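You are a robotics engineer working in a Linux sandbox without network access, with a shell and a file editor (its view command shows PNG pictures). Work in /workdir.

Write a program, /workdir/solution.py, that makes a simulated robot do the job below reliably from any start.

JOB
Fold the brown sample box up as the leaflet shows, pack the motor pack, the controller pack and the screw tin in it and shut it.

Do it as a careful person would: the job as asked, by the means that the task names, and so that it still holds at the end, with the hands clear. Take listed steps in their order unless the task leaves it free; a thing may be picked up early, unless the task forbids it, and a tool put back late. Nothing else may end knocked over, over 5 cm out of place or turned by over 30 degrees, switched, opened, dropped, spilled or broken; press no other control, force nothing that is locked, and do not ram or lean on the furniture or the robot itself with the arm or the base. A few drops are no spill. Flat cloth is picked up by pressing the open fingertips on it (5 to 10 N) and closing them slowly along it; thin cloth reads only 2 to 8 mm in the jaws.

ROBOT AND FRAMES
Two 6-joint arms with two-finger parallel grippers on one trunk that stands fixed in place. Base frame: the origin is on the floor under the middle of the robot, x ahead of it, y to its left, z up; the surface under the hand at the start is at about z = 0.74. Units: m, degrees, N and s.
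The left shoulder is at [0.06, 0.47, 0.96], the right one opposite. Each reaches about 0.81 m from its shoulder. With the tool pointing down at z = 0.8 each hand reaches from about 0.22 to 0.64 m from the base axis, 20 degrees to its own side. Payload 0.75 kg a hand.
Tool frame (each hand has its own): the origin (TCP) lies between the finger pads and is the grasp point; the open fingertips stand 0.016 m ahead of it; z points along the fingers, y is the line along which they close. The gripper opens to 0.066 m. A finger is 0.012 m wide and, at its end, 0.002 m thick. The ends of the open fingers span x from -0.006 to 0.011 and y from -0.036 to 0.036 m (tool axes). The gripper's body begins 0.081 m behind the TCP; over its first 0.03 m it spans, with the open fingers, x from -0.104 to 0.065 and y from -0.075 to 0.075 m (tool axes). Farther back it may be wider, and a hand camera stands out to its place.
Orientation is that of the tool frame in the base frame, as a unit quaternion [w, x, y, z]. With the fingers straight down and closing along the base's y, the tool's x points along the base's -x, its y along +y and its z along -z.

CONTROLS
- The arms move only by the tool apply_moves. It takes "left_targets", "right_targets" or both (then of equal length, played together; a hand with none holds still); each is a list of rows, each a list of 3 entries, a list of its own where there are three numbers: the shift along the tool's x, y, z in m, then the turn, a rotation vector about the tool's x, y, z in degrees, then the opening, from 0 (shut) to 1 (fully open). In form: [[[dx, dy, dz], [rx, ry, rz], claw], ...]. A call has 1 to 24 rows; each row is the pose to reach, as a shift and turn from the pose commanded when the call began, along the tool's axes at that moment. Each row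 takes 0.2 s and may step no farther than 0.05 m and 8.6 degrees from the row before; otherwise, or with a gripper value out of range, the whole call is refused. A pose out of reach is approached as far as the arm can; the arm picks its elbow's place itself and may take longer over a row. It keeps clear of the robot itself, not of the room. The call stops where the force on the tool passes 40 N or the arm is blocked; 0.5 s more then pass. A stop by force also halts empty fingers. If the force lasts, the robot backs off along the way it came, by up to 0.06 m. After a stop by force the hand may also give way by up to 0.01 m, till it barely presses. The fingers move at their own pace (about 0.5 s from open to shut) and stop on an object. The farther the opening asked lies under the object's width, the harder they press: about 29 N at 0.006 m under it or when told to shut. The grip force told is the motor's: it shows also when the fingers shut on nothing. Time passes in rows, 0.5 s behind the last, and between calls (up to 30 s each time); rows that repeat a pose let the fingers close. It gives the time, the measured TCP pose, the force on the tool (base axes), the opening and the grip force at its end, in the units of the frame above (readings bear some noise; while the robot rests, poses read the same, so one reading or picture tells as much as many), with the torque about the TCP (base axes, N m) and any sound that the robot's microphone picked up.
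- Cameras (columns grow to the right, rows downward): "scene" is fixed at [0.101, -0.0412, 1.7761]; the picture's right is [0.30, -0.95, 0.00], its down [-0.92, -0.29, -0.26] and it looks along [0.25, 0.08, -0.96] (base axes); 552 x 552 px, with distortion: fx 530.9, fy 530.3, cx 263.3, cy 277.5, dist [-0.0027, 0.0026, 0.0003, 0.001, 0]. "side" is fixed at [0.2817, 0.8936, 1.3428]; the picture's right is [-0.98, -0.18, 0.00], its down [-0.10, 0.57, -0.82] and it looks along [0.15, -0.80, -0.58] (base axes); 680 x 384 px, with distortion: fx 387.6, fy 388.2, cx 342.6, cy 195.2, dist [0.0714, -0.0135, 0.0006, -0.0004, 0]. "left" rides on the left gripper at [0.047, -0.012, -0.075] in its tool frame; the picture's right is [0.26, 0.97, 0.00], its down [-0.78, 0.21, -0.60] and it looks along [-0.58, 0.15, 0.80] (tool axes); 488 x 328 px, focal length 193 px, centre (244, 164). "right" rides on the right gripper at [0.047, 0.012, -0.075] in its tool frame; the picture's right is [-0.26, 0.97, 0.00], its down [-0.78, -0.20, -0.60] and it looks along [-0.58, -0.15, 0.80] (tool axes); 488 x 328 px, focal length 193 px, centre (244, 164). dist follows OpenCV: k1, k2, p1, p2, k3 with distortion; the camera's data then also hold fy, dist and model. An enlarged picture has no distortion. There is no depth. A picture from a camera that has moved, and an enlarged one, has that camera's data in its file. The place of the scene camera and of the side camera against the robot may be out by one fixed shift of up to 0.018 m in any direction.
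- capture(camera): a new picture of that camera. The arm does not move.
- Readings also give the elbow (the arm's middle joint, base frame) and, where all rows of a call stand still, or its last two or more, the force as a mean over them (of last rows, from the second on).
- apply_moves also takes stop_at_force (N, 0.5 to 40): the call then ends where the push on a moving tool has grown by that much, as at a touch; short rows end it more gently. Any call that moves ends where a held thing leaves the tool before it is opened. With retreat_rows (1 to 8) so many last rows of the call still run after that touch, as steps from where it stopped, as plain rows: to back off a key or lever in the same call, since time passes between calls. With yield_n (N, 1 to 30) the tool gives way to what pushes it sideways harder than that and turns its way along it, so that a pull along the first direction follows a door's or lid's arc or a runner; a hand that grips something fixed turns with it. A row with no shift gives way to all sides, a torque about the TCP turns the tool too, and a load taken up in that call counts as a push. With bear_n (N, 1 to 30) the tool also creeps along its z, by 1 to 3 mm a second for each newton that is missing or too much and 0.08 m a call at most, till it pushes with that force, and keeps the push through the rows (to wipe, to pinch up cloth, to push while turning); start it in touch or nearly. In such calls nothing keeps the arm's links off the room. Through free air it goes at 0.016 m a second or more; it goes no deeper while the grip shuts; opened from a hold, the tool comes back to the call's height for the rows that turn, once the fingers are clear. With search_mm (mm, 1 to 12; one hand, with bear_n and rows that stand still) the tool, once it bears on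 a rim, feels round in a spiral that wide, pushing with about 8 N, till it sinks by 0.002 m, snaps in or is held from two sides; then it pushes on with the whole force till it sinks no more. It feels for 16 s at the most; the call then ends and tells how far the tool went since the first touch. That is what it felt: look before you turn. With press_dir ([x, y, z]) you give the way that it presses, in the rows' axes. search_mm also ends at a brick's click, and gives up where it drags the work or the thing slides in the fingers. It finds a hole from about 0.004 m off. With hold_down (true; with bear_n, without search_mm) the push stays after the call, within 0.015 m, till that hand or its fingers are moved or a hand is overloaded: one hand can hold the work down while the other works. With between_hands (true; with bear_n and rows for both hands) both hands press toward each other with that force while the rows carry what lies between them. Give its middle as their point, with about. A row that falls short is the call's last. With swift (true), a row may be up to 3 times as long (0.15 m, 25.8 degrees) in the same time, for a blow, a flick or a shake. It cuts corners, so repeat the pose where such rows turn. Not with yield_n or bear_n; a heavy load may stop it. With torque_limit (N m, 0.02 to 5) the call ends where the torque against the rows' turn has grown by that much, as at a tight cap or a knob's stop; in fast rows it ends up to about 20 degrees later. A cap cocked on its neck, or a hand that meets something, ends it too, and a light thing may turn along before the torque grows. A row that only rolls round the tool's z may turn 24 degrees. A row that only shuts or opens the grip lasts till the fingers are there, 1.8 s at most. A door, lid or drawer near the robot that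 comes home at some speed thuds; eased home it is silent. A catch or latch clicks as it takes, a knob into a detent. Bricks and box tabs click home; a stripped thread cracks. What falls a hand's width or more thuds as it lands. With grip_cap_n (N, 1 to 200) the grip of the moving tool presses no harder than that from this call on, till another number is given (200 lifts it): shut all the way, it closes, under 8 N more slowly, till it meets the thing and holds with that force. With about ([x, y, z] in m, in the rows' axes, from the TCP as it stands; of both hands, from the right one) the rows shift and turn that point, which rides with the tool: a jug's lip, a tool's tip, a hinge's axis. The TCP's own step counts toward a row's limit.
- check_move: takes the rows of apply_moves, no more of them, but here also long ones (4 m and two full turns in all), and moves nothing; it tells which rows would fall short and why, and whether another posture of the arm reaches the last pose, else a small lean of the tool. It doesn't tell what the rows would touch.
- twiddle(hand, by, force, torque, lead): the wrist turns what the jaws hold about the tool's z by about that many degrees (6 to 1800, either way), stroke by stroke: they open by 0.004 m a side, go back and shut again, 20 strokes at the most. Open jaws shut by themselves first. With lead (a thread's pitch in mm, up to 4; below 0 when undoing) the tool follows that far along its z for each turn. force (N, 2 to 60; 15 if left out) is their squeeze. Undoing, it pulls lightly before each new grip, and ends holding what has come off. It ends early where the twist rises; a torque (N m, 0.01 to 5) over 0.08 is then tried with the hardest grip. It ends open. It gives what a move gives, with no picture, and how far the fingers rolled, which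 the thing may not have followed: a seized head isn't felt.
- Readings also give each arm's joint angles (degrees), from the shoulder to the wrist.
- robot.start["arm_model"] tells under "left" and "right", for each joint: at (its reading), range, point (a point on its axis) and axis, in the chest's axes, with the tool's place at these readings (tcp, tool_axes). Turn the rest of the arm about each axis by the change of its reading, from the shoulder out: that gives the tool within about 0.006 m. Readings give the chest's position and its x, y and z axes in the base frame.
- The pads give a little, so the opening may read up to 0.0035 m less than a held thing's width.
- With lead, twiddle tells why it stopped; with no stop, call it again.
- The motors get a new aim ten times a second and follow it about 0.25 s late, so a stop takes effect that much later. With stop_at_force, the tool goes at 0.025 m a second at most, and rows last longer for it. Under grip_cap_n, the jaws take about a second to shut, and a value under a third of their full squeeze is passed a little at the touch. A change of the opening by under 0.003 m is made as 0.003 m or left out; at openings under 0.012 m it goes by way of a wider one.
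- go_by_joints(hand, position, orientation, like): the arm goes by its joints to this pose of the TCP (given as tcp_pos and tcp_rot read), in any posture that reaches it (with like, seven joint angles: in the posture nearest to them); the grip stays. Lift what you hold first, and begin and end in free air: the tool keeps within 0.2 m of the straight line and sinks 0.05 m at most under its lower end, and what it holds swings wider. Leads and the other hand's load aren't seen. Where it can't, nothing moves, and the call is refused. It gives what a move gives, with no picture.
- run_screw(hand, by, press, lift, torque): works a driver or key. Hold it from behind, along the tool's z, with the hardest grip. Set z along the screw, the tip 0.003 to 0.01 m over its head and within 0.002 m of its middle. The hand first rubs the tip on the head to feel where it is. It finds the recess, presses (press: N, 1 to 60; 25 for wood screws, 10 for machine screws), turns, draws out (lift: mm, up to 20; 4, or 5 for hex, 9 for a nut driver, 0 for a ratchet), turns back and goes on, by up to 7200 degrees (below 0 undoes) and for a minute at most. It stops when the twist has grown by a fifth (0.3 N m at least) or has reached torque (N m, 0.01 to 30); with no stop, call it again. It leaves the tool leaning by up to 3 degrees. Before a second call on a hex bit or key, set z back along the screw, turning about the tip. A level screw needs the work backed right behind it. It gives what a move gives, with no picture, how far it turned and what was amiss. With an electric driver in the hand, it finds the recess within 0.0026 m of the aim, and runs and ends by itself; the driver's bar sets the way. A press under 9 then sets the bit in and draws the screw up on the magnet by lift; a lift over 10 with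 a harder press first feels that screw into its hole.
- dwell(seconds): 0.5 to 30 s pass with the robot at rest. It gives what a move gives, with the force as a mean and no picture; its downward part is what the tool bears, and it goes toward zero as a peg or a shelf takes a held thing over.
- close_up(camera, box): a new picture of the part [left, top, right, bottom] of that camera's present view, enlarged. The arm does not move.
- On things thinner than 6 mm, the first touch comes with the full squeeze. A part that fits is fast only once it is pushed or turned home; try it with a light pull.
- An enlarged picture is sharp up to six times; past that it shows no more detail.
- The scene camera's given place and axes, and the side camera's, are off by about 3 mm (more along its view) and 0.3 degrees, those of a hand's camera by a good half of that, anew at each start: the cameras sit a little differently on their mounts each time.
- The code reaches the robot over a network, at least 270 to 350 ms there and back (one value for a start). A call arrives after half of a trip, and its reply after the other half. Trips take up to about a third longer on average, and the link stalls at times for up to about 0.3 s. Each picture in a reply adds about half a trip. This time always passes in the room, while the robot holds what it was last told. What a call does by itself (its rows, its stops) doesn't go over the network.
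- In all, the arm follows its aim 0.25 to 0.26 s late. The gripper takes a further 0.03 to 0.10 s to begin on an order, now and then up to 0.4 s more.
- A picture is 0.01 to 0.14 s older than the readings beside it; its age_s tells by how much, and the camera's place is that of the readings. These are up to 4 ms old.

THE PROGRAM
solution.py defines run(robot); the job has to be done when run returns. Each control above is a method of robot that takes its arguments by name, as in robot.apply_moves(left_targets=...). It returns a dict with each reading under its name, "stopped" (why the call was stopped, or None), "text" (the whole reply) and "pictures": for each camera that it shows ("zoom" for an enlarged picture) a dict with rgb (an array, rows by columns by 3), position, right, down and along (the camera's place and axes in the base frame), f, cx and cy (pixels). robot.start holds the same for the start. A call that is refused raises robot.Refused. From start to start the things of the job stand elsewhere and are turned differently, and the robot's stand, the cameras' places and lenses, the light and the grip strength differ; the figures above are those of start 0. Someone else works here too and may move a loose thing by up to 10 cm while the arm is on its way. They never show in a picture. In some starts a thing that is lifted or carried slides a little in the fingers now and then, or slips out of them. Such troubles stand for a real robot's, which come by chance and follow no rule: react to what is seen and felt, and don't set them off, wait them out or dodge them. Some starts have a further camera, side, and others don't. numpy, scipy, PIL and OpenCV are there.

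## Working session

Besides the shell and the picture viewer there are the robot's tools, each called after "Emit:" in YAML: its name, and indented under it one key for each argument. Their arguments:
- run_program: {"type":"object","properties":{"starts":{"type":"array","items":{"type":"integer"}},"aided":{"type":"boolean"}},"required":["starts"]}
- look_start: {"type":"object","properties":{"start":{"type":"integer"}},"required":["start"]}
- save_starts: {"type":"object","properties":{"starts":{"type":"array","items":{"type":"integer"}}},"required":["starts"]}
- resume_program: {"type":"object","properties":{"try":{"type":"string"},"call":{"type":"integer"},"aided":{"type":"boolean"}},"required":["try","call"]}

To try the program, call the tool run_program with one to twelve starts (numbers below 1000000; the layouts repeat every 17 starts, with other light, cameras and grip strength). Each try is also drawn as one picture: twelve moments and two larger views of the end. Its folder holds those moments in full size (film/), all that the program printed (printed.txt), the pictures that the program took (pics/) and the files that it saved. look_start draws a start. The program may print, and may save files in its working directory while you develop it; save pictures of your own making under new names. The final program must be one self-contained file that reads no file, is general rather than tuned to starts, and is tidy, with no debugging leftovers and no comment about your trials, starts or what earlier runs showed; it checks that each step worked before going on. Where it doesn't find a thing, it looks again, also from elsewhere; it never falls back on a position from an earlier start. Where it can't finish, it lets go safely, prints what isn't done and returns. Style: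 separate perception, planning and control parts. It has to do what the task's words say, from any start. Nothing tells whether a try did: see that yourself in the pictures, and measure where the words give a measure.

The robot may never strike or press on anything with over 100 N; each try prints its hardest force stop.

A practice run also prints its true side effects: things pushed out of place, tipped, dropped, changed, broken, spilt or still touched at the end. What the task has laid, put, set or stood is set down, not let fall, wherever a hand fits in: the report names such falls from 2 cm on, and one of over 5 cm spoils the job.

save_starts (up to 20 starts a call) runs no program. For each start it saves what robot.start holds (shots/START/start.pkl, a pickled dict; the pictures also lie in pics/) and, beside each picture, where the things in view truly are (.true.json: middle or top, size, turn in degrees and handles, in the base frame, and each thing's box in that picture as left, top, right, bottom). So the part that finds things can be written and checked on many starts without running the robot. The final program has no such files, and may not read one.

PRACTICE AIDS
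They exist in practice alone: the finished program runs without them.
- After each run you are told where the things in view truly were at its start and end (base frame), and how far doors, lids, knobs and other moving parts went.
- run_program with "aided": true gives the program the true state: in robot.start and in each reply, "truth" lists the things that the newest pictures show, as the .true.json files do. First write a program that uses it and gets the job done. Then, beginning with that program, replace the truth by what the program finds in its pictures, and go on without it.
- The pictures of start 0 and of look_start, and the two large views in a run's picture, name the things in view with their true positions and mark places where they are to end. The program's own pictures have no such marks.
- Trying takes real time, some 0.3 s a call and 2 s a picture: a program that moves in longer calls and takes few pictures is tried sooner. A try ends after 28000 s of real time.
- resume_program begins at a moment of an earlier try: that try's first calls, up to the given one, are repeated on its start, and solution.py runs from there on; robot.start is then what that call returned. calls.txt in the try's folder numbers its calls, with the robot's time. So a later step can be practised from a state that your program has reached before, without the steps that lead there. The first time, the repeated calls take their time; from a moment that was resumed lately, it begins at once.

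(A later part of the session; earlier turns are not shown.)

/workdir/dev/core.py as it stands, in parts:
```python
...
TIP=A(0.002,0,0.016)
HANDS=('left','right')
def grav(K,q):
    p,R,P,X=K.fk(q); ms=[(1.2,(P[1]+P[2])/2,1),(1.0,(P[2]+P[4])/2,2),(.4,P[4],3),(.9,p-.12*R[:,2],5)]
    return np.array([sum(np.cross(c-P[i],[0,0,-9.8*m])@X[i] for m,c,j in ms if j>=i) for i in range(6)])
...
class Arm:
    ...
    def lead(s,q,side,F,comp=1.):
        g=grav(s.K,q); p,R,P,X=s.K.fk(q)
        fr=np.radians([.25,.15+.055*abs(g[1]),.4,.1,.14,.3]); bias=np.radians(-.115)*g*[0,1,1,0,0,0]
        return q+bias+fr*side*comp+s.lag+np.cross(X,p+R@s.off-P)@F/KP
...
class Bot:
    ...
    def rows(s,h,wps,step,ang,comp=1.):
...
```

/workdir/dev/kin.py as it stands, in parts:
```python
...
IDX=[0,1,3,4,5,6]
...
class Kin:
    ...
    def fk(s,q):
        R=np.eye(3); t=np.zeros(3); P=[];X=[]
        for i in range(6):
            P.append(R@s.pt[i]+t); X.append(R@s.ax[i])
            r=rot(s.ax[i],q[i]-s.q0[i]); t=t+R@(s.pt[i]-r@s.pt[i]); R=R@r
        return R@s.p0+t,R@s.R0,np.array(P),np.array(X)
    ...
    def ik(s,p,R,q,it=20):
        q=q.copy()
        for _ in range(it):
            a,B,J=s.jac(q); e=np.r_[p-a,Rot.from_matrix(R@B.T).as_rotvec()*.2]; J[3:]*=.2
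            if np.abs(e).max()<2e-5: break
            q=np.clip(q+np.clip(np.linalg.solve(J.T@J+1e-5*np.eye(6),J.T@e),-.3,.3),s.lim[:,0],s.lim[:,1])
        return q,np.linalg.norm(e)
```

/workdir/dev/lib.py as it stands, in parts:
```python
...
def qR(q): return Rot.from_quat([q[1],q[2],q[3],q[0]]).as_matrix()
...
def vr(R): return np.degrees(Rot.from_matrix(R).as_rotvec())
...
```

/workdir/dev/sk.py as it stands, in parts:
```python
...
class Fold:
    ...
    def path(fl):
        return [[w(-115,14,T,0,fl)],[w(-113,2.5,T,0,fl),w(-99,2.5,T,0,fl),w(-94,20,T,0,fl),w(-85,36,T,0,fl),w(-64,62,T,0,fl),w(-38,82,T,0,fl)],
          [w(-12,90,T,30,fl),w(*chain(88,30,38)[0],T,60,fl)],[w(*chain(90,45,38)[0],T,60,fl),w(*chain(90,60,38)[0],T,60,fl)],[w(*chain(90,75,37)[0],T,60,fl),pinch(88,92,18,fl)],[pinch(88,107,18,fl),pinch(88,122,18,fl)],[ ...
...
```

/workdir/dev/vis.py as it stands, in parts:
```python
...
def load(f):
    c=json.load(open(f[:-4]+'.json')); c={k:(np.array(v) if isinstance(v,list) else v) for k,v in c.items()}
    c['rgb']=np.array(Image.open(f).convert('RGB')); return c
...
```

View /workdir/v/m.png

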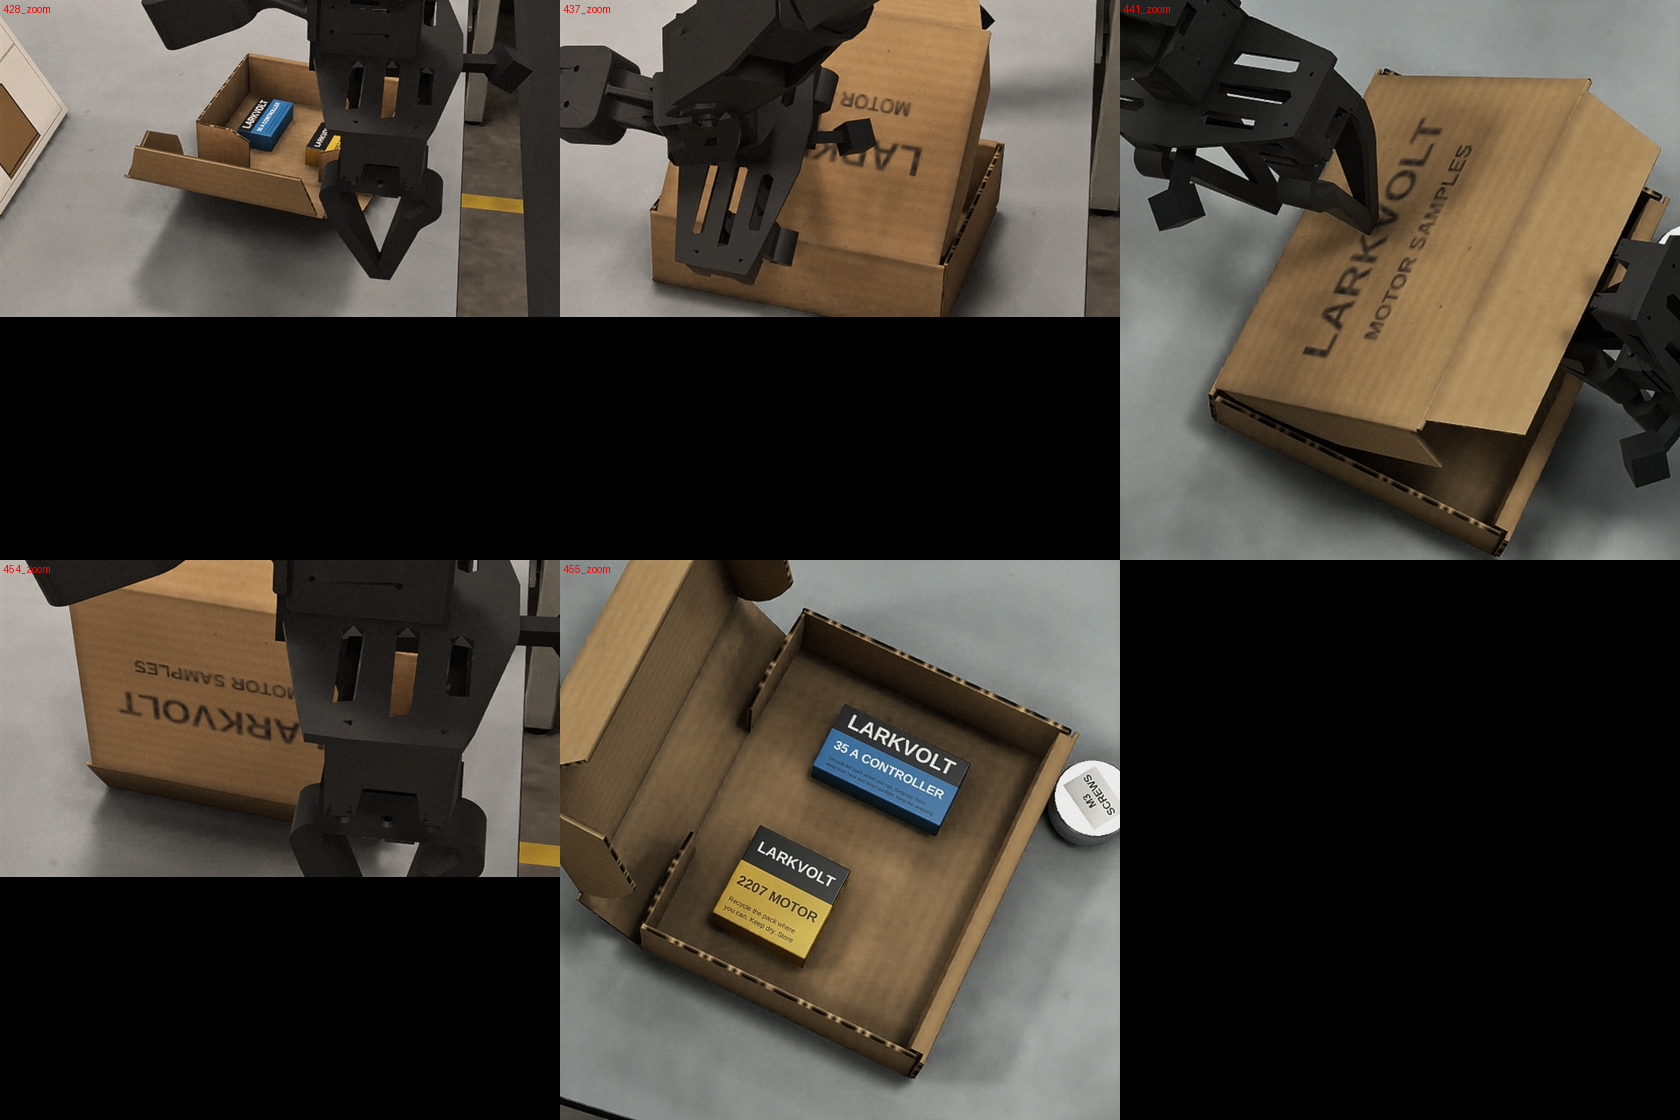

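```bash
cd /workdir; cat > /tmp/gather.py <<'E'
import sys,pickle,glob,hashlib; sys.path.insert(0,'/workdir/dev')
from core import *
seen=set(); D=[]
for f in sorted(glob.glob('/workdir/runs/0[345]*/state.pkl')):
    st=pickle.load(open(f,'rb')); prev={}
    for n in sorted(st):
        k=hashlib.md5(st[n]).hexdigest()
        try: arm,mem,tr=pickle.loads(st[n]); L=mem['last']
        except Exception: continue
        for h in HANDS:
            a=arm[h]
            if not hasattr(a,'F'): continue
            key=(h,tuple(np.round(a.cmd[0],5)))
            if key in seen: continue
            seen.add(key)
            q=np.radians(np.array(L[h+'_joint angles'])[IDX])
            mq=a.K.ik(np.array(L[h+'_tcp_pos']),qR(L[h+'_tcp_rot']),q)[0]; qc=a.K.ik(*a.cmd,a.q)[0]
            D.append(dict(run=f.split('/')[-2],n=n,h=h,q=a.q,mq=mq,qc=qc,s=a.s,F=a.F,g=grav(a.K,mq),z=L[h+'_tcp_pos'][2],gf=L[h+'_grasp_force'],lag=a.lag,f=np.array(L[h+'_wrist_force'])))
pickle.dump(D,open('/tmp/D.pkl','wb')); print(len(D))
E
python3 /tmp/gather.py; cat > /tmp/reg.py <<'E'
import pickle,numpy as np,matplotlib; matplotlib.use('Agg'); import matplotlib.pyplot as plt
D=pickle.load(open('/tmp/D.pkl','rb'))
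fig,ax=plt.subplots(2,6,figsize=(20,8))
for r,h in enumerate(('left','right')):
    d=[x for x in D if x['h']==h and np.abs(x['F']).max()==0 and x['z']>.80 and x['gf']<1]
    e=np.degrees([x['mq']-x['qc'] for x in d]); g=np.array([x['g'] for x in d]); s=np.array([x['s'] for x in d])
    for j in range(6):
        xx=g[:,j] if j else np.degrees([x['q'][0] for x in d])
        ax[r,j].scatter(xx,e[:,j],c=s[:,j],cmap='coolwarm',s=14); ax[r,j].set_title(f'{h} {j}'); ax[r,j].grid(); ax[r,j].set_ylim(-3,3)
plt.tight_layout(); plt.savefig('/workdir/v/m.png',dpi=85)
E
python3 /tmp/reg.py
```

```text
613Traceback (most recent call last):
  File "/tmp/reg.py", line 1, in <module>
    import pickle,numpy as np,matplotlib; matplotlib.use('Agg'); import matplotlib.pyplot as plt
    ^^^^^^^^^^^^^^^^^^^^^^^^^^^^^^^^^^^^
ModuleNotFoundError: No module named 'matplotlib'
```

```bash
cd /workdir; cat > dev/plot.py <<'E'
import numpy as np, cv2
def scatter(x,y,c=None,title='',yl=None,w=320,h=320):
    im=np.full((h,w,3),255,np.uint8); x=np.array(x,float); y=np.array(y,float)
    x0,x1=x.min()-1e-6,x.max()+1e-6; y0,y1=yl or (y.min()-1e-6,y.max()+1e-6)
    U=lambda v:int(25+(v-x0)/(x1-x0)*(w-35)); V=lambda v:int(h-20-(v-y0)/(y1-y0)*(h-40))
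    for v in np.linspace(y0,y1,7): cv2.line(im,(25,V(v)),(w,V(v)),(220,220,220)); cv2.putText(im,f'{v:.2g}',(0,V(v)),0,.35,(0,0,0))
    for v in np.linspace(x0,x1,5): cv2.putText(im,f'{v:.3g}',(U(v)-12,h-5),0,.35,(0,0,0))
    for i in range(len(x)):
        t=0 if c is None else float(np.clip(c[i],-1,1)); cv2.circle(im,(U(x[i]),V(y[i])),2,(int(127-127*t),int(100*(1-abs(t))),int(127+127*t)),-1)
    cv2.putText(im,title,(30,12),0,.45,(0,0,0)); return im
def grid(rows,out='/workdir/v/m.png'): cv2.imwrite(out,np.vstack([np.hstack(r) for r in rows]))
E
cat > /tmp/reg.py <<'E'
import pickle,numpy as np,sys; sys.path.insert(0,'/workdir/dev'); from plot import *
D=pickle.load(open('/tmp/D.pkl','rb')); rows=[]
for r,h in enumerate(('left','right')):
    d=[x for x in D if x['h']==h and np.abs(x['F']).max()==0 and x['z']>.785 and x['gf']<1]
    e=np.degrees([x['mq']-x['qc'] for x in d]); g=np.array([x['g'] for x in d]); s=np.array([x['s'] for x in d])
    rows.append([scatter(g[:,j] if j else np.degrees([x['q'][0] for x in d]),e[:,j],s[:,j],f'{h} {j}',(-3,3)) for j in range(6)])
grid(rows)
E
python3 /tmp/reg.py
```

```text
(no output)
```

View /workdir/v/m.png

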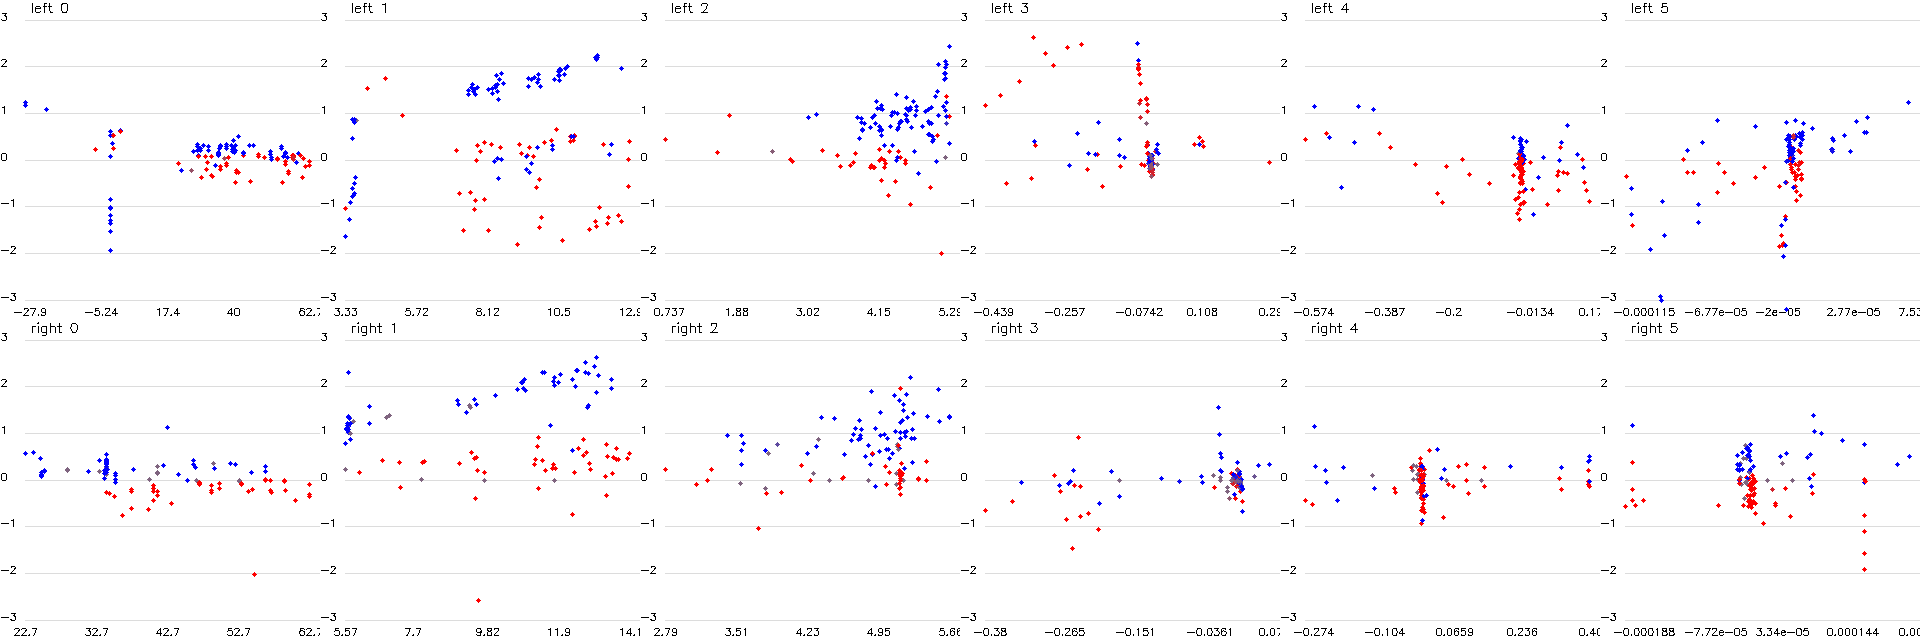

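```bash
cd /workdir; cat > /tmp/je2.py <<'E'
import sys,pickle; sys.path.insert(0,'/workdir/dev')
from core import *
st=pickle.load(open(f'/workdir/runs/{sys.argv[1]}/state.pkl','rb')); h=sys.argv[2]; last=None
calls={int(l.split()[0].strip('.:')):l.strip()[:60] for l in open(f'/workdir/runs/{sys.argv[1]}/calls.txt') if l.split() and l.split()[0].strip('.:').isdigit()}
for n in range(int(sys.argv[3]),int(sys.argv[4])):
    arm,mem,tr=pickle.loads(st[n]); a=arm[h]; L=mem['last']; q=np.radians(np.array(L[h+'_joint angles'])[IDX])
    if last is not None and np.allclose(last,a.cmd[0]): continue
    last=a.cmd[0]
    mq=a.K.ik(np.array(L[h+'_tcp_pos']),qR(L[h+'_tcp_rot']),q)[0]; qc=a.K.ik(*a.cmd,a.q)[0]; l=a.lag; a.lag=0*l; ex=a.lead(a.q,a.s,a.F)-a.q
    print(n,np.degrees(a.q).round(),'res',np.degrees(mq-qc+ex).round(1),'mm',((np.array(L[h+'_tcp_pos'])-a.K.fk(qc-ex)[0])*1000).round(),'F',a.F.round().astype(int),(L['stopped'] or '')[:20],calls.get(n,'')[-30:])
E
head -3 runs/052_start0/calls.txt; python3 /tmp/je2.py 052_start0 left 268 372 | sed 's/  */ /g'
```

```text
1 2.2 s go_by_joints
2 3.7 s go_by_joints
3 7.0 s apply_moves
268 [ -1. -22. 119. 2. 83. 2.] res [-1.8 -1.3 0.7 2.1 -0.9 -2. ] mm [-1. -0. 2.] F [0 0 0] 268 664.6 s apply_moves
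271 [ 57. 28. 97. 2. 56. -33.] res [ 0.3 -1.9 -0.6 -0.2 -0.1 0.5] mm [ 3. -8. 17.] F [0 0 0] 271 672.5 s apply_moves
272 [ 57. 29. 97. 2. 55. -33.] res [ 0.3 -1.7 -0.9 -0.1 -0.1 0.2] mm [ 4. -10. 16.] F [0 0 0] 272 673.6 s apply_moves
273 [ 61. 43. 81. 2. 57. -28.] res [-1.7 -2. -0. -1. 2.8 0.4] mm [14. 11. 18.] F [0 0 0] 273 678.5 s apply_moves
275 [ 57. 31. 92. 2. 58. -33.] res [ 0.2 -1.7 -0.9 -0.3 0.2 0.7] mm [ 5. -8. 17.] F [0 0 0] 275 683.1 s apply_moves
276 [ 57. 31. 92. 2. 58. -33.] res [ 0.2 -1.6 -0.9 -0.3 0. 0.7] mm [ 4. -8. 16.] F [0 0 0] 276 684.6 s apply_moves
277 [ 42. 44. 67. 2. 61. -48.] res [-0.1 -1.9 -0.6 0.2 -0.1 0.2] mm [ 6. -5. 22.] F [0 0 0] 277 686.7 s apply_moves
278 [ 42. 45. 67. 2. 60. -48.] res [-0.1 -1.8 -0.8 0.4 -0.1 0.1] mm [ 7. -6. 22.] F [0 0 0] 278 687.8 s apply_moves
279 [ 47. 61. 46. 1. 66. -43.] res [-0.3 -2.1 -0.5 0.1 -0.2 0.1] mm [ 9. -6. 24.] F [0 0 0] 279 692.5 s apply_moves
281 [ 43. 46. 65. 2. 62. -46.] res [ 0.1 -1.9 -0.5 0.5 -0.2 -0. ] mm [ 4. -7. 21.] F [0 0 0] 281 697.1 s apply_moves
284 [ 43. 44. 64. 2. 65. -46.] res [ 0.1 -2.1 -0. 0.4 -0.5 -0.1] mm [ 3. -6. 21.] F [0 0 0] 284 701.9 s apply_moves
285 [ -1. -22. 119. 2. 83. 2.] res [-1.5 -1.3 0.7 2.1 -0.7 -1.6] mm [-1. -1. 2.] F [0 0 0] 285 706.2 s apply_moves
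348 [ 0. 17. 128. 71. 49. -55.] res [ 0.5 -1. 0.1 2.4 0.7 -1.6] mm [ 3. -6. 10.] F [0 0 0] 348 877.7 s apply_moves
349 [ 0. 24. 128. 77. 47. -65.] res [ 0.8 -1. -0.1 2.5 1. -1.2] mm [ 5. -8. 11.] F [0 0 0] 349 879.0 s apply_moves
350 [ 7. 32. 128. 91. 43. -75.] res [ 0.5 -1.1 -0.4 1.7 1.3 -0.3] mm [ 8. -7. 12.] F [0 0 0] 350 881.0 s apply_moves
352 [ 48. 15. 101. -14. 57. 49.] res [-0.1 -1.9 -0.2 0.1 -0.2 0.1] mm [ 2. -2. 16.] F [0 0 0] 352 887.9 s apply_moves
353 [ 65. 49. 40. -30. 109. 48.] res [ 0.1 -1.3 -1.2 -0. 0.4 -0.1] mm [-0. -3. 17.] F [0 0 0] 353 891.0 s apply_moves
354 [ 58. 27. 78. -25. 84. 53.] res [-0. -2. -0.1 0.2 -0.6 0.2] mm [ 1. -3. 15.] F [0 0 0] 354 893.3 s apply_moves
355 [ 60. 29. 65. -25. 95. 50.] res [ 0.3 -2.2 0.2 0. -0.4 0.9] mm [-3. -1. 17.] F [0 0 0] 355 895.8 s apply_moves
357 [ -1. -22. 119. 2. 83. 2.] res [-1.4 -2. 1.2 2.1 -0.8 -1.6] mm [-4. -1. 3.] F [0 0 0] 357 902.0 s apply_moves
364 [ -6. 38. 103. 66. 81. -50.] res [ 0.5 -1. 0.2 1.5 0.7 -0.9] mm [ 2. -5. 11.] F [0 0 0] 364 915.6 s apply_moves
365 [ 3. 43. 104. 73. 74. -54.] res [ 0.9 -0.9 0. 1.8 1. -1.5] mm [ 2. -8. 12.] F [0 0 0] 365 917.1 s apply_moves
366 [ 21. 33. 104. 83. 65. -41.] res [ 0.2 -1.6 0.1 1.3 0.2 -1.1] mm [ 2. -3. 15.] F [0 0 0] 366 922.6 s apply_moves
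367 [ 29. 45. 98. 92. 59. -47.] res [ 0.3 -1.9 -0.4 1.3 0.1 -0.7] mm [ 7. -7. 21.] F [ 0 -1 0] 367 926.1 s apply_moves
368 [ 36. 39. 92. 62. 45. -14.] res [ 0.2 -1.9 -0.3 1.2 -0.3 -0.4] mm [ 6. -7. 20.] F [ 0 -1 0] 368 928.6 s apply_moves
371 [38. 39. 91. 55. 44. -7.] res [ 0.3 -2. -0.6 1.3 0.1 -0.6] mm [ 5. -9. 24.] F [ 0 -1 0] 371 936.7 s apply_moves
```

```bash
cd /workdir; cat > /tmp/je3.py <<'E'
import sys,pickle; sys.path.insert(0,'/workdir/dev')
from core import *
st=pickle.load(open(f'/workdir/runs/{sys.argv[1]}/state.pkl','rb')); last={h:None for h in HANDS}
calls={int(l.split()[0].strip('.:')):l.strip()[:60] for l in open(f'/workdir/runs/{sys.argv[1]}/calls.txt') if l.split() and l.split()[0].strip('.:').isdigit()}
for n in sorted(st):
  arm,mem,tr=pickle.loads(st[n])
  for h in HANDS:
    a=arm[h]; L=mem['last']; q=np.radians(np.array(L[h+'_joint angles'])[IDX])
    if last[h] is not None and np.allclose(last[h],a.cmd[0]): continue
    last[h]=a.cmd[0]
    if 'joints' not in calls.get(n,'') and not L['stopped']: continue
    mq=a.K.ik(np.array(L[h+'_tcp_pos']),qR(L[h+'_tcp_rot']),q)[0]; qc=a.K.ik(*a.cmd,a.q)[0]
    print(n,h[0],np.degrees(a.q).round(),'m-c',np.degrees(mq-qc).round(1),'mm',((np.array(L[h+'_tcp_pos'])-a.cmd[0])*1000).round(),'rot',vr(qR(L[h+'_tcp_rot'])@a.cmd[1].T).round(1),(L['stopped'] or '')[:20],calls.get(n,'')[-8:])
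E
python3 /tmp/je3.py 052_start0 | sed 's/  */ /g'; python3 /tmp/je2.py 052_start0 left 225 270 | sed 's/  */ /g'
```

```text
1 l [ -0. -22. 120. 0. 82. -0.] m-c [ 0.5 0.9 0. -0.1 0.1 0.5] mm [ 0. -2. -4.] rot [ 0.1 1. -0. ] y_joints
1 r [40. 7. 93. 0. 81. 40.] m-c [ 0. 0. -0. -0. 0. -0.1] mm [0. 0. 0.] rot [0. 0. 0.1] y_joints
2 r [ 33. -8. 110. 0. 77. 33.] m-c [ 0.2 1.2 -0.1 0.1 0.2 0. ] mm [-0. 1. -6.] rot [-0.7 1.1 0.1] y_joints
135 r [ 49. 23. 102. -1. 54. -128.] m-c [ 0.3 1.6 0.1 -0.2 -0. 0.5] mm [ -4. -2. -12.] rot [-1.3 1. -0. ] y_joints
165 r [47. 58. 50. -5. 74. 52.] m-c [0. 0. 0. 0. 0. 0.] mm [0. 0. 0.] rot [0. 0. 0.] stopped in row 7 (ri ly_moves
173 r [ 34. -8. 111. -3. 77. 35.] m-c [ 0.3 1.1 0. -0. -0.1 0.2] mm [-0. 2. -6.] rot [-0.6 0.8 0.1] y_joints
306 r [ 29. 2. 134. 2. 53. -161.] m-c [ 0.2 0.2 -0.1 0.1 0.1 0.4] mm [-1. 1. -1.] rot [-0.1 0.2 -0.2] y_joints
225 [ 30. 48. 74. 2. 59. -60.] res [ 0.2 -1.8 -0.4 0.8 0.1 -0.3] mm [ 6. -9. 18.] F [ 0 0 -9] 225 552.0 s apply_moves
226 [ 31. 47. 75. 2. 59. -60.] res [ 0.1 -1.5 -0.8 1.4 0. -0.6] mm [ 7. -9. 17.] F [0 0 0] 226 553.7 s apply_moves
227 [ 31. 47. 77. 2. 57. -60.] res [ 0.1 -1.8 -0.5 1.2 -0.5 -0.3] mm [ 8. -10. 18.] F [ 0 0 -20] 227 556.2 s apply_moves
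228 [ 39. 35. 105. -42. 24. -13.] res [ 0.3 -2.1 -0.1 1.8 -0.4 -0.9] mm [ 3. -9. 17.] F [ -3 0 -20] 228 560.7 s apply_moves
229 [ 45. 36. 117. -105. 31. 54.] res [ 0.4 -2. -0.1 -0.3 -0.4 0.4] mm [ 3. -10. 16.] F [ -3 0 -20] 229 564.2 s apply_moves
230 [ 31. 47. 77. 2. 57. -60.] res [ 0.3 -1.8 -0.4 1.2 0.2 -0.7] mm [ 4. -10. 18.] F [ 0 0 -9] 230 568.5 s apply_moves
231 [ 31. 46. 77. 2. 58. -59.] res [ 0.1 -1.4 -0.7 1.3 0.2 -0.7] mm [ 5. -9. 16.] F [0 0 0] 231 570.2 s apply_moves
232 [ 38. 33. 102. -25. 29. -31.] res [ 0.1 -1.5 -0.9 1.9 -0.3 -0.9] mm [ 7. -10. 16.] F [0 0 0] 232 571.8 s apply_moves
233 [ 38. 34. 102. -26. 29. -30.] res [ 0.3 -1.8 -0.3 0.5 -0.4 0.2] mm [ 6. -9. 16.] F [ 0 0 -20] 233 574.1 s apply_moves
234 [ 34. 39. 92. -2. 46. -54.] res [ 0. -1.8 -0.6 0.6 -0.2 -0.5] mm [ 8. -8. 17.] F [ 0 0 -20] 234 578.4 s apply_moves
235 [ 39. 33. 106. -30. 27. -25.] res [-0. -1.8 -0.5 1.2 -0.3 -0.2] mm [ 7. -8. 16.] F [ 0 0 -9] 235 580.1 s apply_moves
236 [ 38. 34. 102. -26. 29. -30.] res [ 0.3 -1.5 -0.9 1.2 -0. -0.2] mm [ 6. -10. 16.] F [0 0 0] 236 583.1 s apply_moves
237 [ 38. 25. 101. -19. 39. -38.] res [ 0.1 -1.9 -0.1 0.6 -0.8 0.3] mm [ 4. -6. 17.] F [0 0 0] 237 584.6 s apply_moves
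238 [ -1. -22. 119. 2. 83. 2.] res [-1.1 -1.5 0.7 1.9 -0.7 -1.3] mm [-2. -2. 3.] F [0 0 0] 238 588.8 s apply_moves
240 [ 27. 16. 112. 4. 52. 26.] res [ 0.3 -1.8 0.2 1.4 -0.8 -0.3] mm [ 2. -7. 11.] F [0 0 0] 240 592.3 s apply_moves
241 [ 27. 27. 114. 5. 38. 25.] res [ 0.3 -1.8 -0.1 2. -0.4 -1.6] mm [ 5. -10. 12.] F [0 0 0] 241 594.2 s apply_moves
242 [ 27. 28. 114. 5. 37. 25.] res [ 0.4 -1.9 0.1 1.5 -0.3 -1.3] mm [ 4. -9. 12.] F [ 0 0 -23] 242 596.6 s apply_moves
243 [ 28. 28. 114. 5. 37. 26.] res [-0.3 -1.9 0.3 1.5 0.1 -1.8] mm [ 4. -3. 12.] F [ 0 0 -23] 243 598.7 s apply_moves
244 [ 38. 34. 102. -18. 58. 51.] res [-0.7 -1.8 0.4 0.9 -0.1 -0.3] mm [ 3. -0. 10.] F [ 0 -6 -23] 244 604.5 s apply_moves
245 [ 43. 41. 94. -24. 72. 58.] res [-0.6 -1.5 -0.2 0.7 0.2 -0.1] mm [ 4. -2. 10.] F [ 0 -6 -23] 245 606.7 s apply_moves
246 [ 28. 28. 113. 2. 39. 29.] res [-0.2 -1.7 -0.2 1.1 -0.3 -0.4] mm [ 8. -5. 12.] F [ 0 0 -9] 246 610.2 s apply_moves
247 [ 29. 28. 113. 2. 40. 30.] res [ 0.3 -1.6 -0.5 2.1 -0.5 -1.1] mm [ 7. -11. 13.] F [0 0 0] 247 612.1 s apply_moves
248 [ 29. 17. 110. 2. 53. 30.] res [ 0.3 -1.6 -0.4 1.3 -0.5 -0.2] mm [ 4. -9. 12.] F [0 0 0] 248 613.8 s apply_moves
249 [ -1. -22. 119. 2. 83. 2.] res [-2.2 -1.5 1.1 2. -1.1 -2.4] mm [-2. 2. 1.] F [0 0 0] 249 616.5 s apply_moves
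252 [ 31. 41. 69. 2. 71. -59.] res [ 0.3 -2. -0.2 0.8 -0.2 0.3] mm [ 2. -8. 19.] F [0 0 0] 252 622.1 s apply_moves
253 [ 31. 48. 72. 2. 61. -59.] res [ 0.3 -1.9 -0.4 1.2 -0.4 -0.4] mm [ 6. -11. 19.] F [0 0 0] 253 623.8 s apply_moves
254 [ 40. 33. 103. -27. 30. -27.] res [ 0.4 -1.5 -0.7 1. -0.3 0.2] mm [ 5. -11. 15.] F [0 0 0] 254 625.4 s apply_moves
255 [ 40. 34. 103. -28. 29. -26.] res [ 0.4 -1.9 -0.3 0.4 -0.3 0.3] mm [ 5. -9. 17.] F [ 0 0 -20] 255 627.7 s apply_moves
256 [ 36. 38. 93. -2. 45. -51.] res [ 0.4 -2. -0.3 0.5 0.2 -0.2] mm [ 4. -9. 17.] F [ 0 0 -20] 256 632.0 s apply_moves
257 [ 41. 33. 107. -31. 27. -21.] res [ 0.4 -1.9 -0.4 1.3 0. -0.4] mm [ 4. -10. 16.] F [ 0 0 -9] 257 633.7 s apply_moves
258 [ 40. 33. 103. -27. 29. -27.] res [ 0.3 -1.7 -0.9 0.6 -0.1 0. ] mm [ 7. -11. 18.] F [0 0 0] 258 636.8 s apply_moves
259 [ 40. 24. 102. -20. 39. -35.] res [ 0.3 -2. -0.2 0.4 -0.3 0.3] mm [ 3. -7. 18.] F [0 0 0] 259 638.4 s apply_moves
260 [ 29. 18. 110. 2. 53. 29.] res [ 0.1 -1.5 -0.5 1.4 -0.2 -0.9] mm [ 5. -7. 13.] F [0 0 0] 260 642.7 s apply_moves
261 [ 29. 28. 112. 2. 41. 29.] res [ 0. -1.7 -0.4 1.8 -0.2 -0.7] mm [ 7. -8. 13.] F [0 0 0] 261 644.4 s apply_moves
262 [ 30. 30. 110. 2. 40. 30.] res [ 0.2 -1.5 -0.5 1.7 -0.6 -0.7] mm [ 7. -10. 12.] F [ 0 0 -20] 262 647.3 s apply_moves
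263 [ 45. 43. 89. -23. 74. 57.] res [ 0.5 -1.8 -0.6 0.6 -0.6 0.2] mm [ 4. -12. 12.] F [ 0 -3 -20] 263 651.8 s apply_moves
264 [ 30. 30. 110. 2. 40. 30.] res [ 0.3 -1.8 -0.1 1.1 -0.7 -0.1] mm [ 6. -9. 12.] F [ 0 0 -9] 264 655.1 s apply_moves
265 [ 30. 19. 108. 2. 54. 30.] res [-0. -1.6 -0.6 1.4 -0. -0.7] mm [ 5. -7. 13.] F [0 0 0] 265 656.8 s apply_moves
266 [ -1. -22. 119. 2. 83. 2.] res [-1.6 -1.1 0.8 2. -1. -1.7] mm [-1. -0. 1.] F [0 0 0] 266 659.5 s apply_moves
```

```bash
cd /workdir; cat > /tmp/je4.py <<'E'
import sys,pickle; sys.path.insert(0,'/workdir/dev')
from core import *
st=pickle.load(open(f'/workdir/runs/{sys.argv[1]}/state.pkl','rb')); h=sys.argv[2]; last=None
for n in sorted(st):
    arm,mem,tr=pickle.loads(st[n]); a=arm[h]; L=mem['last']
    if last is not None and np.allclose(last,a.cmd[0]): continue
    last=a.cmd[0]
    if not hasattr(a,'F'): a.F=np.zeros(3); a.off=TIP
    if np.abs(a.F).max()>0 or L[h+'_tcp_pos'][2]<.82: continue
    qc=a.K.ik(*a.cmd,a.q)[0]; a.lag=np.zeros(6); ex=a.lead(a.q,a.s,a.F)-a.q; p,R=a.K.fk(qc-ex)[:2]
    print(n,np.array(L[h+'_tcp_pos']).round(2),'mm',((np.array(L[h+'_tcp_pos'])-p)*1000).round(),'rot',vr(qR(L[h+'_tcp_rot'])@R.T).round(1))
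E
python3 /tmp/je4.py 052_start0 left | sed 's/  */ /g' | head -50; echo; python3 /tmp/je4.py 052_start0 right | sed 's/  */ /g' | awk 'NR%3==0'
```

```text
1 [0.3 0.47 1.02] mm [ 2. -2. 1.] rot [ 0.1 0. -0. ]
3 [0.36 0.31 0.88] mm [ 0. -0. 0.] rot [-0.3 -0. -0.1]
5 [0.35 0.26 0.84] mm [ 1. 1. -0.] rot [ 0.1 -0.1 0.2]
7 [0.38 0.24 0.86] mm [ 0. 1. -0.] rot [ 0. -0.1 0. ]
9 [0.38 0.16 0.84] mm [1. 1. 0.] rot [ 0.1 -0.3 -0.1]
11 [0.36 0.11 0.84] mm [1. 1. 0.] rot [ 0.1 -0.3 -0.2]
13 [0.38 0.1 0.87] mm [-0. 0. 2.] rot [ 0.1 0.1 -0. ]
15 [0.41 0.26 0.87] mm [2. 2. 1.] rot [-0.1 0.1 0.4]
17 [0.3 0.47 1.02] mm [ 0. -1. -0.] rot [-0.1 0.1 0.1]
44 [0.37 0.19 0.85] mm [-3. -1. 1.] rot [ 0.1 0.1 -0.3]
51 [0.37 0.13 0.85] mm [-2. -2. 1.] rot [ 0. 0.1 -0.5]
52 [0.49 0.17 0.85] mm [-0. 0. 1.] rot [-0. -0. 0.1]
70 [0.48 0.16 0.84] mm [-0. -1. 0.] rot [-0.1 0.1 0.1]
71 [0.27 0.08 0.85] mm [-1. -1. 1.] rot [-0.3 0.1 -0.6]
89 [0.28 0.09 0.85] mm [1. 1. 1.] rot [-0. -0.2 -0.1]
90 [0.3 0.08 0.85] mm [2. 2. 0.] rot [ 0.1 -0.1 0.1]
95 [0.29 0.01 0.83] mm [-1. 0. -1.] rot [ 0.2 -0.2 -0. ]
96 [0.29 0.01 0.84] mm [-1. -0. -1.] rot [ 0.2 -0.2 0. ]
97 [0.3 0.47 1.02] mm [-1. -1. -1.] rot [ 0.1 0.3 -0.2]
102 [0.49 0.11 0.82] mm [-1. 1. 1.] rot [-0. -0.1 0.1]
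106 [0.45 0.08 0.83] mm [-0. 0. 1.] rot [ 0.1 -0.2 0. ]
107 [0.29 0.12 0.83] mm [ 0. -1. 1.] rot [-0.1 0. -0.4]
111 [0.34 0.08 0.82] mm [ 0. -1. -0.] rot [-0.1 -0.2 0. ]
115 [0.34 0.08 0.84] mm [ 0. 0. -0.] rot [-0.1 -0.2 0.1]
116 [0.39 0.16 0.84] mm [0. 0. 1.] rot [ 0.3 -0.1 0.1]
131 [0.39 0.16 0.86] mm [ 1. 1. -1.] rot [0.1 0.2 0.3]
132 [0.3 0.47 1.02] mm [-2. -1. 0.] rot [ 0.1 0. -0.1]
149 [0.29 0.04 0.85] mm [-2. 1. 0.] rot [-0.1 -0.1 -0.3]
171 [0.31 0.04 0.87] mm [ 5. -5. 18.] rot [-2.1 -1.6 0.5]
172 [0.3 0.47 1.02] mm [-3. -1. 1.] rot [-2.3 -1.5 0.6]
198 [0.3 0.2 0.86] mm [ 3. -6. 12.] rot [-1.9 -1.7 0.1]
216 [0.33 0.2 0.85] mm [ 3. -7. 13.] rot [-2.1 -1.9 0.1]
217 [0.3 0.47 1.01] mm [-2. -2. 1.] rot [-2. -1.4 0.1]
219 [0.51 0.2 0.85] mm [ 3. -7. 17.] rot [-2.1 -1.3 0.1]
237 [0.47 0.21 0.84] mm [ 4. -6. 17.] rot [-2.2 -1.8 0.4]
238 [0.3 0.47 1.02] mm [-2. -2. 3.] rot [-1.9 -1.5 0.1]
240 [0.39 0.28 0.84] mm [ 2. -7. 11.] rot [-2. -1.7 0.3]
248 [0.39 0.27 0.85] mm [ 4. -9. 12.] rot [-2.1 -1.7 0.3]
249 [0.3 0.47 1.01] mm [-2. 2. 1.] rot [-2. -1.8 0.2]
252 [0.5 0.19 0.85] mm [ 2. -8. 19.] rot [-1.8 -1.6 0.2]
259 [0.45 0.2 0.84] mm [ 3. -7. 18.] rot [-2. -1.7 0.2]
260 [0.39 0.28 0.84] mm [ 5. -7. 13.] rot [-2.1 -1.5 -0.1]
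265 [0.39 0.26 0.85] mm [ 5. -7. 13.] rot [-2.1 -1.3 0.2]
266 [0.3 0.47 1.01] mm [-1. -0. 1.] rot [-2. -1.4 0.3]
271 [0.29 0.1 0.83] mm [ 3. -8. 17.] rot [-2.1 -1.5 0.2]
275 [0.3 0.08 0.82] mm [ 5. -8. 17.] rot [-1.9 -1.5 0.3]
276 [0.3 0.08 0.83] mm [ 4. -8. 16.] rot [-1.8 -1.6 0.3]
277 [0.47 0.1 0.83] mm [ 6. -5. 22.] rot [-1.9 -1.8 0.3]
281 [0.46 0.08 0.82] mm [ 4. -7. 21.] rot [-2.1 -1.6 0.1]
284 [0.46 0.08 0.84] mm [ 3. -6. 21.] rot [-2.1 -1.7 0. ]

18 [ 0.36 -0.01 0.88] mm [-1. -2. 1.] rot [-0.4 0.1 0.4]
24 [0.38 0.13 0.84] mm [-1. -1. -1.] rot [-0.4 -0.2 0.1]
29 [0.4 0.06 0.87] mm [ 1. -0. 2.] rot [ 0.1 -0.2 0.1]
41 [ 0.52 -0.26 0.83] mm [ 1. -1. 0.] rot [-0.3 0.2 -0.4]
99 [ 0.38 -0.11 0.84] mm [-2. -1. -2.] rot [-0.3 0.2 -0.2]
120 [ 0.49 -0.11 0.83] mm [ 1. 0. -0.] rot [ 0. 0.1 -0. ]
129 [ 0.33 -0.07 0.83] mm [0. 1. 1.] rot [-0.1 -0. -0.2]
136 [ 0.34 -0.15 0.84] mm [-4. -2. -6.] rot [-0.9 0.5 0.1]
146 [ 0.32 -0.3 1. ] mm [-0. 1. 0.] rot [-0.1 0.3 0.1]
157 [ 0.38 -0.13 0.83] mm [ 4. -5. -1.] rot [-0.2 -0.3 -0.3]
173 [ 0.32 -0.3 0.99] mm [2. 3. 0.] rot [ 0.1 -0.2 0.1]
188 [ 0.44 -0.07 0.83] mm [-2. 1. 2.] rot [ 0. -0. 0.1]
194 [ 0.39 -0.07 0.82] mm [0. 0. 1.] rot [-0.1 0.1 0.3]
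268 [ 0.37 -0.1 0.84] mm [ 1. -1. -1.] rot [-0.3 0.1 0.4]
288 [ 0.52 -0.27 0.84] mm [ 1. -1. -1.] rot [-0.1 0.1 0.1]
297 [0.36 0.02 0.83] mm [-2. 2. 1.] rot [ 0.2 -0.1 -0. ]
303 [ 0.3 -0.26 0.85] mm [-1. -1. 1.] rot [0.2 0.1 0. ]
311 [ 0.37 -0.15 0.83] mm [-1. -1. 1.] rot [-0.2 -0.1 0.4]
316 [ 0.44 -0.01 0.85] mm [-1. 1. -0.] rot [-0.1 0. 0.4]
328 [ 0.54 -0.15 0.84] mm [-0. -1. -0.] rot [ 0.1 0.2 -0.3]
335 [ 0.36 -0.03 0.83] mm [-2. 1. 0.] rot [-0. -0. -0.]
340 [ 0.32 -0.3 1. ] mm [2. 1. 1.] rot [-0. -0.1 0.2]
356 [ 0.41 -0.08 0.86] mm [-1. 2. 1.] rot [ 0.2 0.1 -0.3]
370 [ 0.37 -0.09 0.88] mm [ -1. -3. -11.] rot [-1. 0.7 0.2]
382 [ 0.32 -0.3 1. ] mm [ 1. 1. -7.] rot [-0.7 0.6 -0.1]
```

```bash
cd /workdir; python3 /tmp/je2.py 052_start0 right 340 384 | sed 's/  */ /g';python3 /tmp/je2.py 052_start0 left 148 174 | sed 's/  */ /g'; python3 /tmp/je2.py 052_start0 right 160 176 | sed 's/  */ /g'
```

```text
340 [ 34. -8. 111. -3. 77. 36.] res [-0. 0.2 -0.5 -0.1 0.3 -0.2] mm [2. 1. 1.] F [0 0 0] 340 864.6 s apply_moves
343 [49. 41. 70. -3. 69. 60.] res [ 0. -0.2 0.5 -0.1 -0.1 -0.2] mm [-1. -1. -0.] F [0 0 0] 343 868.6 s apply_moves
344 [49. 42. 71. -3. 67. 60.] res [-0. -0.3 0.4 -0. -0.5 -0. ] mm [0. 0. 1.] F [0 0 0] 344 869.6 s apply_moves
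345 [49. 47. 72. -3. 60. 60.] res [ 0. -0.1 0.5 -0. -0.5 0.2] mm [-1. -0. -1.] F [0 0 0] 345 871.7 s apply_moves
347 [49. 47. 72. -3. 60. 60.] res [ 0.1 -0.1 0.5 -0.1 -0.4 0.3] mm [-1. -1. -1.] F [ 0 0 -6] 347 874.6 s apply_moves
356 [49. 40. 69. -3. 71. 60.] res [ 0.1 0. -0.3 0.2 0.2 0.4] mm [-1. 2. 1.] F [0 0 0] 356 898.7 s apply_moves
358 [ 34. -8. 111. -3. 77. 35.] res [ 0.3 -0. -0.1 -0.2 0.2 0.3] mm [-1. 1. 1.] F [0 0 0] 358 904.8 s apply_moves
361 [ 36. 22. 120. 87. 31. -31.] res [-0.4 1.2 0. -0.7 0.2 -0.7] mm [ -1. -4. -11.] F [0 0 0] 361 909.1 s apply_moves
362 [ 36. 30. 119. 99. 32. -46.] res [-0.3 1.1 0.2 -0.3 -0.4 -0.3] mm [ -2. -5. -10.] F [0 0 0] 362 910.7 s apply_moves
363 [ 39. 34. 116. 101. 31. -46.] res [-0.3 1.2 0.2 0.2 0. -1. ] mm [ -2. -5. -11.] F [0 0 0] 363 912.2 s apply_moves
370 [ 40. 20. 113. 73. 30. -12.] res [-0.2 1. 0.3 -0.2 0.1 -0.4] mm [ -1. -3. -11.] F [0 0 0] 370 934.6 s apply_moves
371 [ 40. 24. 114. 82. 29. -22.] res [-0.2 1. 0.4 0.6 -0.3 -1.2] mm [ -1. -4. -11.] F [ 0 1 -1] 371 936.7 s apply_moves
372 [ 41. 28. 113. 88. 28. -29.] res [ 0.2 0.8 -0. -0.2 0.1 0. ] mm [-3. 0. -7.] F [1 4 0] 372 938.4 s apply_moves
374 [ 40. 31. 114. 94. 29. -36.] res [ 0.4 0.9 -0.3 -0.1 -0. -0.2] mm [-3. 2. -6.] F [1 4 0] 374 940.6 s apply_moves
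375 [48. 30. 94. 20. 37. 43.] res [-1.6 0.9 1.6 -0.2 -0. -1. ] mm [ 4. -18. -18.] F [0 0 0] 375 943.9 s apply_moves
376 [47. 33. 96. 24. 32. 38.] res [-1.1 2. 1.3 0.1 -0.2 -0.8] mm [ -2. -16. -25.] F [ 0 0 -10] 376 946.5 s apply_moves
378 [47. 33. 96. 23. 32. 38.] res [-0.6 0.9 0.8 -0.2 -0. -0.1] mm [ -1. -9. -12.] F [0 0 0] 378 949.8 s apply_moves
379 [47. 28. 95. 20. 38. 43.] res [-0.6 0.9 0.4 0.2 -0. -0.8] mm [ 1. -6. -11.] F [0 0 0] 379 951.9 s apply_moves
382 [ 34. -8. 111. -3. 77. 36.] res [ 0.1 1.2 0. -0.2 -0.3 0.3] mm [ 1. 1. -7.] F [0 0 0] 382 959.8 s apply_moves
148 [ -1. -22. 119. 2. 83. 2.] res [ 0.1 -0.6 -0.3 -0.2 0.3 0.1] mm [-1. -0. 4.] F [0 0 0] 148 362.0 s close_up
149 [ 55. 24. 103. 28. 36. 126.] res [ 0.2 -0.3 0.5 0.2 -0.3 -0.4] mm [-2. 1. 0.] F [0 0 0] 149 367.0 s apply_moves
150 [ 55. 28. 104. 31. 31. 122.] res [ 0.2 -0.4 0.1 -0.5 -0. 0.5] mm [-1. -0. 2.] F [0 0 0] 150 368.3 s apply_moves
151 [ 54. 35. 103. 37. 27. 114.] res [ 0.2 -0.1 0.1 -0.3 -0. 0.2] mm [-2. 0. -0.] F [0 0 0] 151 370.2 s apply_moves
153 [ 54. 35. 103. 37. 27. 114.] res [-0.2 0. -0.1 0.2 0.2 -0.5] mm [1. 0. 0.] F [ 0 0 -10] 153 373.0 s apply_moves
171 [ 54. 24. 102. 28. 37. 126.] res [-0.1 -1.8 -0.3 0. -0.7 0.2] mm [ 5. -5. 18.] F [0 0 0] 171 419.1 s apply_moves
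172 [ -1. -22. 119. 2. 83. 2.] res [-1.7 -1.5 1.1 2.4 -0.9 -1.5] mm [-3. -1. 1.] F [0 0 0] 172 423.4 s apply_moves
160 [ 33. 44. 88. 70. 41. -55.] res [-0.6 -0.3 -0.3 -0.5 -0.4 0.1] mm [ 7. -3. 4.] F [ 0 1 -2] 160 395.5 s apply_moves
161 [ 34. 47. 86. 69. 40. -55.] res [-0.9 -0.3 -0.4 0.2 0.2 0.4] mm [ 9. -4. 6.] F [-1 0 -3] 161 397.2 s apply_moves
162 [ 35. 47. 85. 58. 38. -56.] res [-0.2 -0.7 -0.3 0. -0.2 0.3] mm [5. 1. 8.] F [-1 -1 -3] 162 399.4 s apply_moves
163 [41. 45. 79. 20. 44. 29.] res [-0.4 -0.1 -0.1 -0.2 0.1 0.5] mm [ 3. -2. 1.] F [ 0 -2 -3] 163 404.8 s apply_moves
164 [43. 48. 71. 10. 51. 39.] res [-0.4 -0.2 0.2 0.4 0.3 -0.3] mm [ 1. -3. 1.] F [ 0 0 -2] 164 406.1 s apply_moves
165 [47. 58. 50. -5. 74. 52.] res [ 0. -1.5 -0.6 0. 0. 0. ] mm [ 5. 6. 18.] F [0 0 0] stopped in row 7 (ri 165 408.6 s apply_moves
166 [47. 56. 55. -3. 69. 50.] res [-0.2 -1.3 0. -0. -0.5 0.1] mm [ 5. 3. 13.] F [0 0 0] 166 410.1 s apply_moves
167 [46. 53. 61. -0. 63. 48.] res [-0.2 -1.3 -0. 0.1 -0.4 -0.2] mm [ 5. 3. 13.] F [0 0 0] 167 411.4 s apply_moves
168 [45. 53. 62. -0. 63. 48.] res [-0.1 -1.4 0.1 0. -0.5 -0. ] mm [ 5. 3. 13.] F [0 0 0] 168 413.0 s apply_moves
170 [45. 45. 58. -0. 74. 48.] res [-0.3 -1.6 0.3 0.4 -0.7 -0.6] mm [ 3. 1. 14.] F [0 0 0] 170 416.0 s apply_moves
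173 [ 34. -8. 111. -3. 77. 35.] res [ 0.3 0.5 -0.6 -0. -0.1 0.2] mm [2. 3. 0.] F [0 0 0] 173 425.6 s go_by_joints
174 [ 34. -8. 111. -3. 77. 35.] res [ 0.1 0.4 0.1 0.1 0.1 -0. ] mm [-1. 1. -3.] F [0 0 0] 174 426.7 s apply_moves
```

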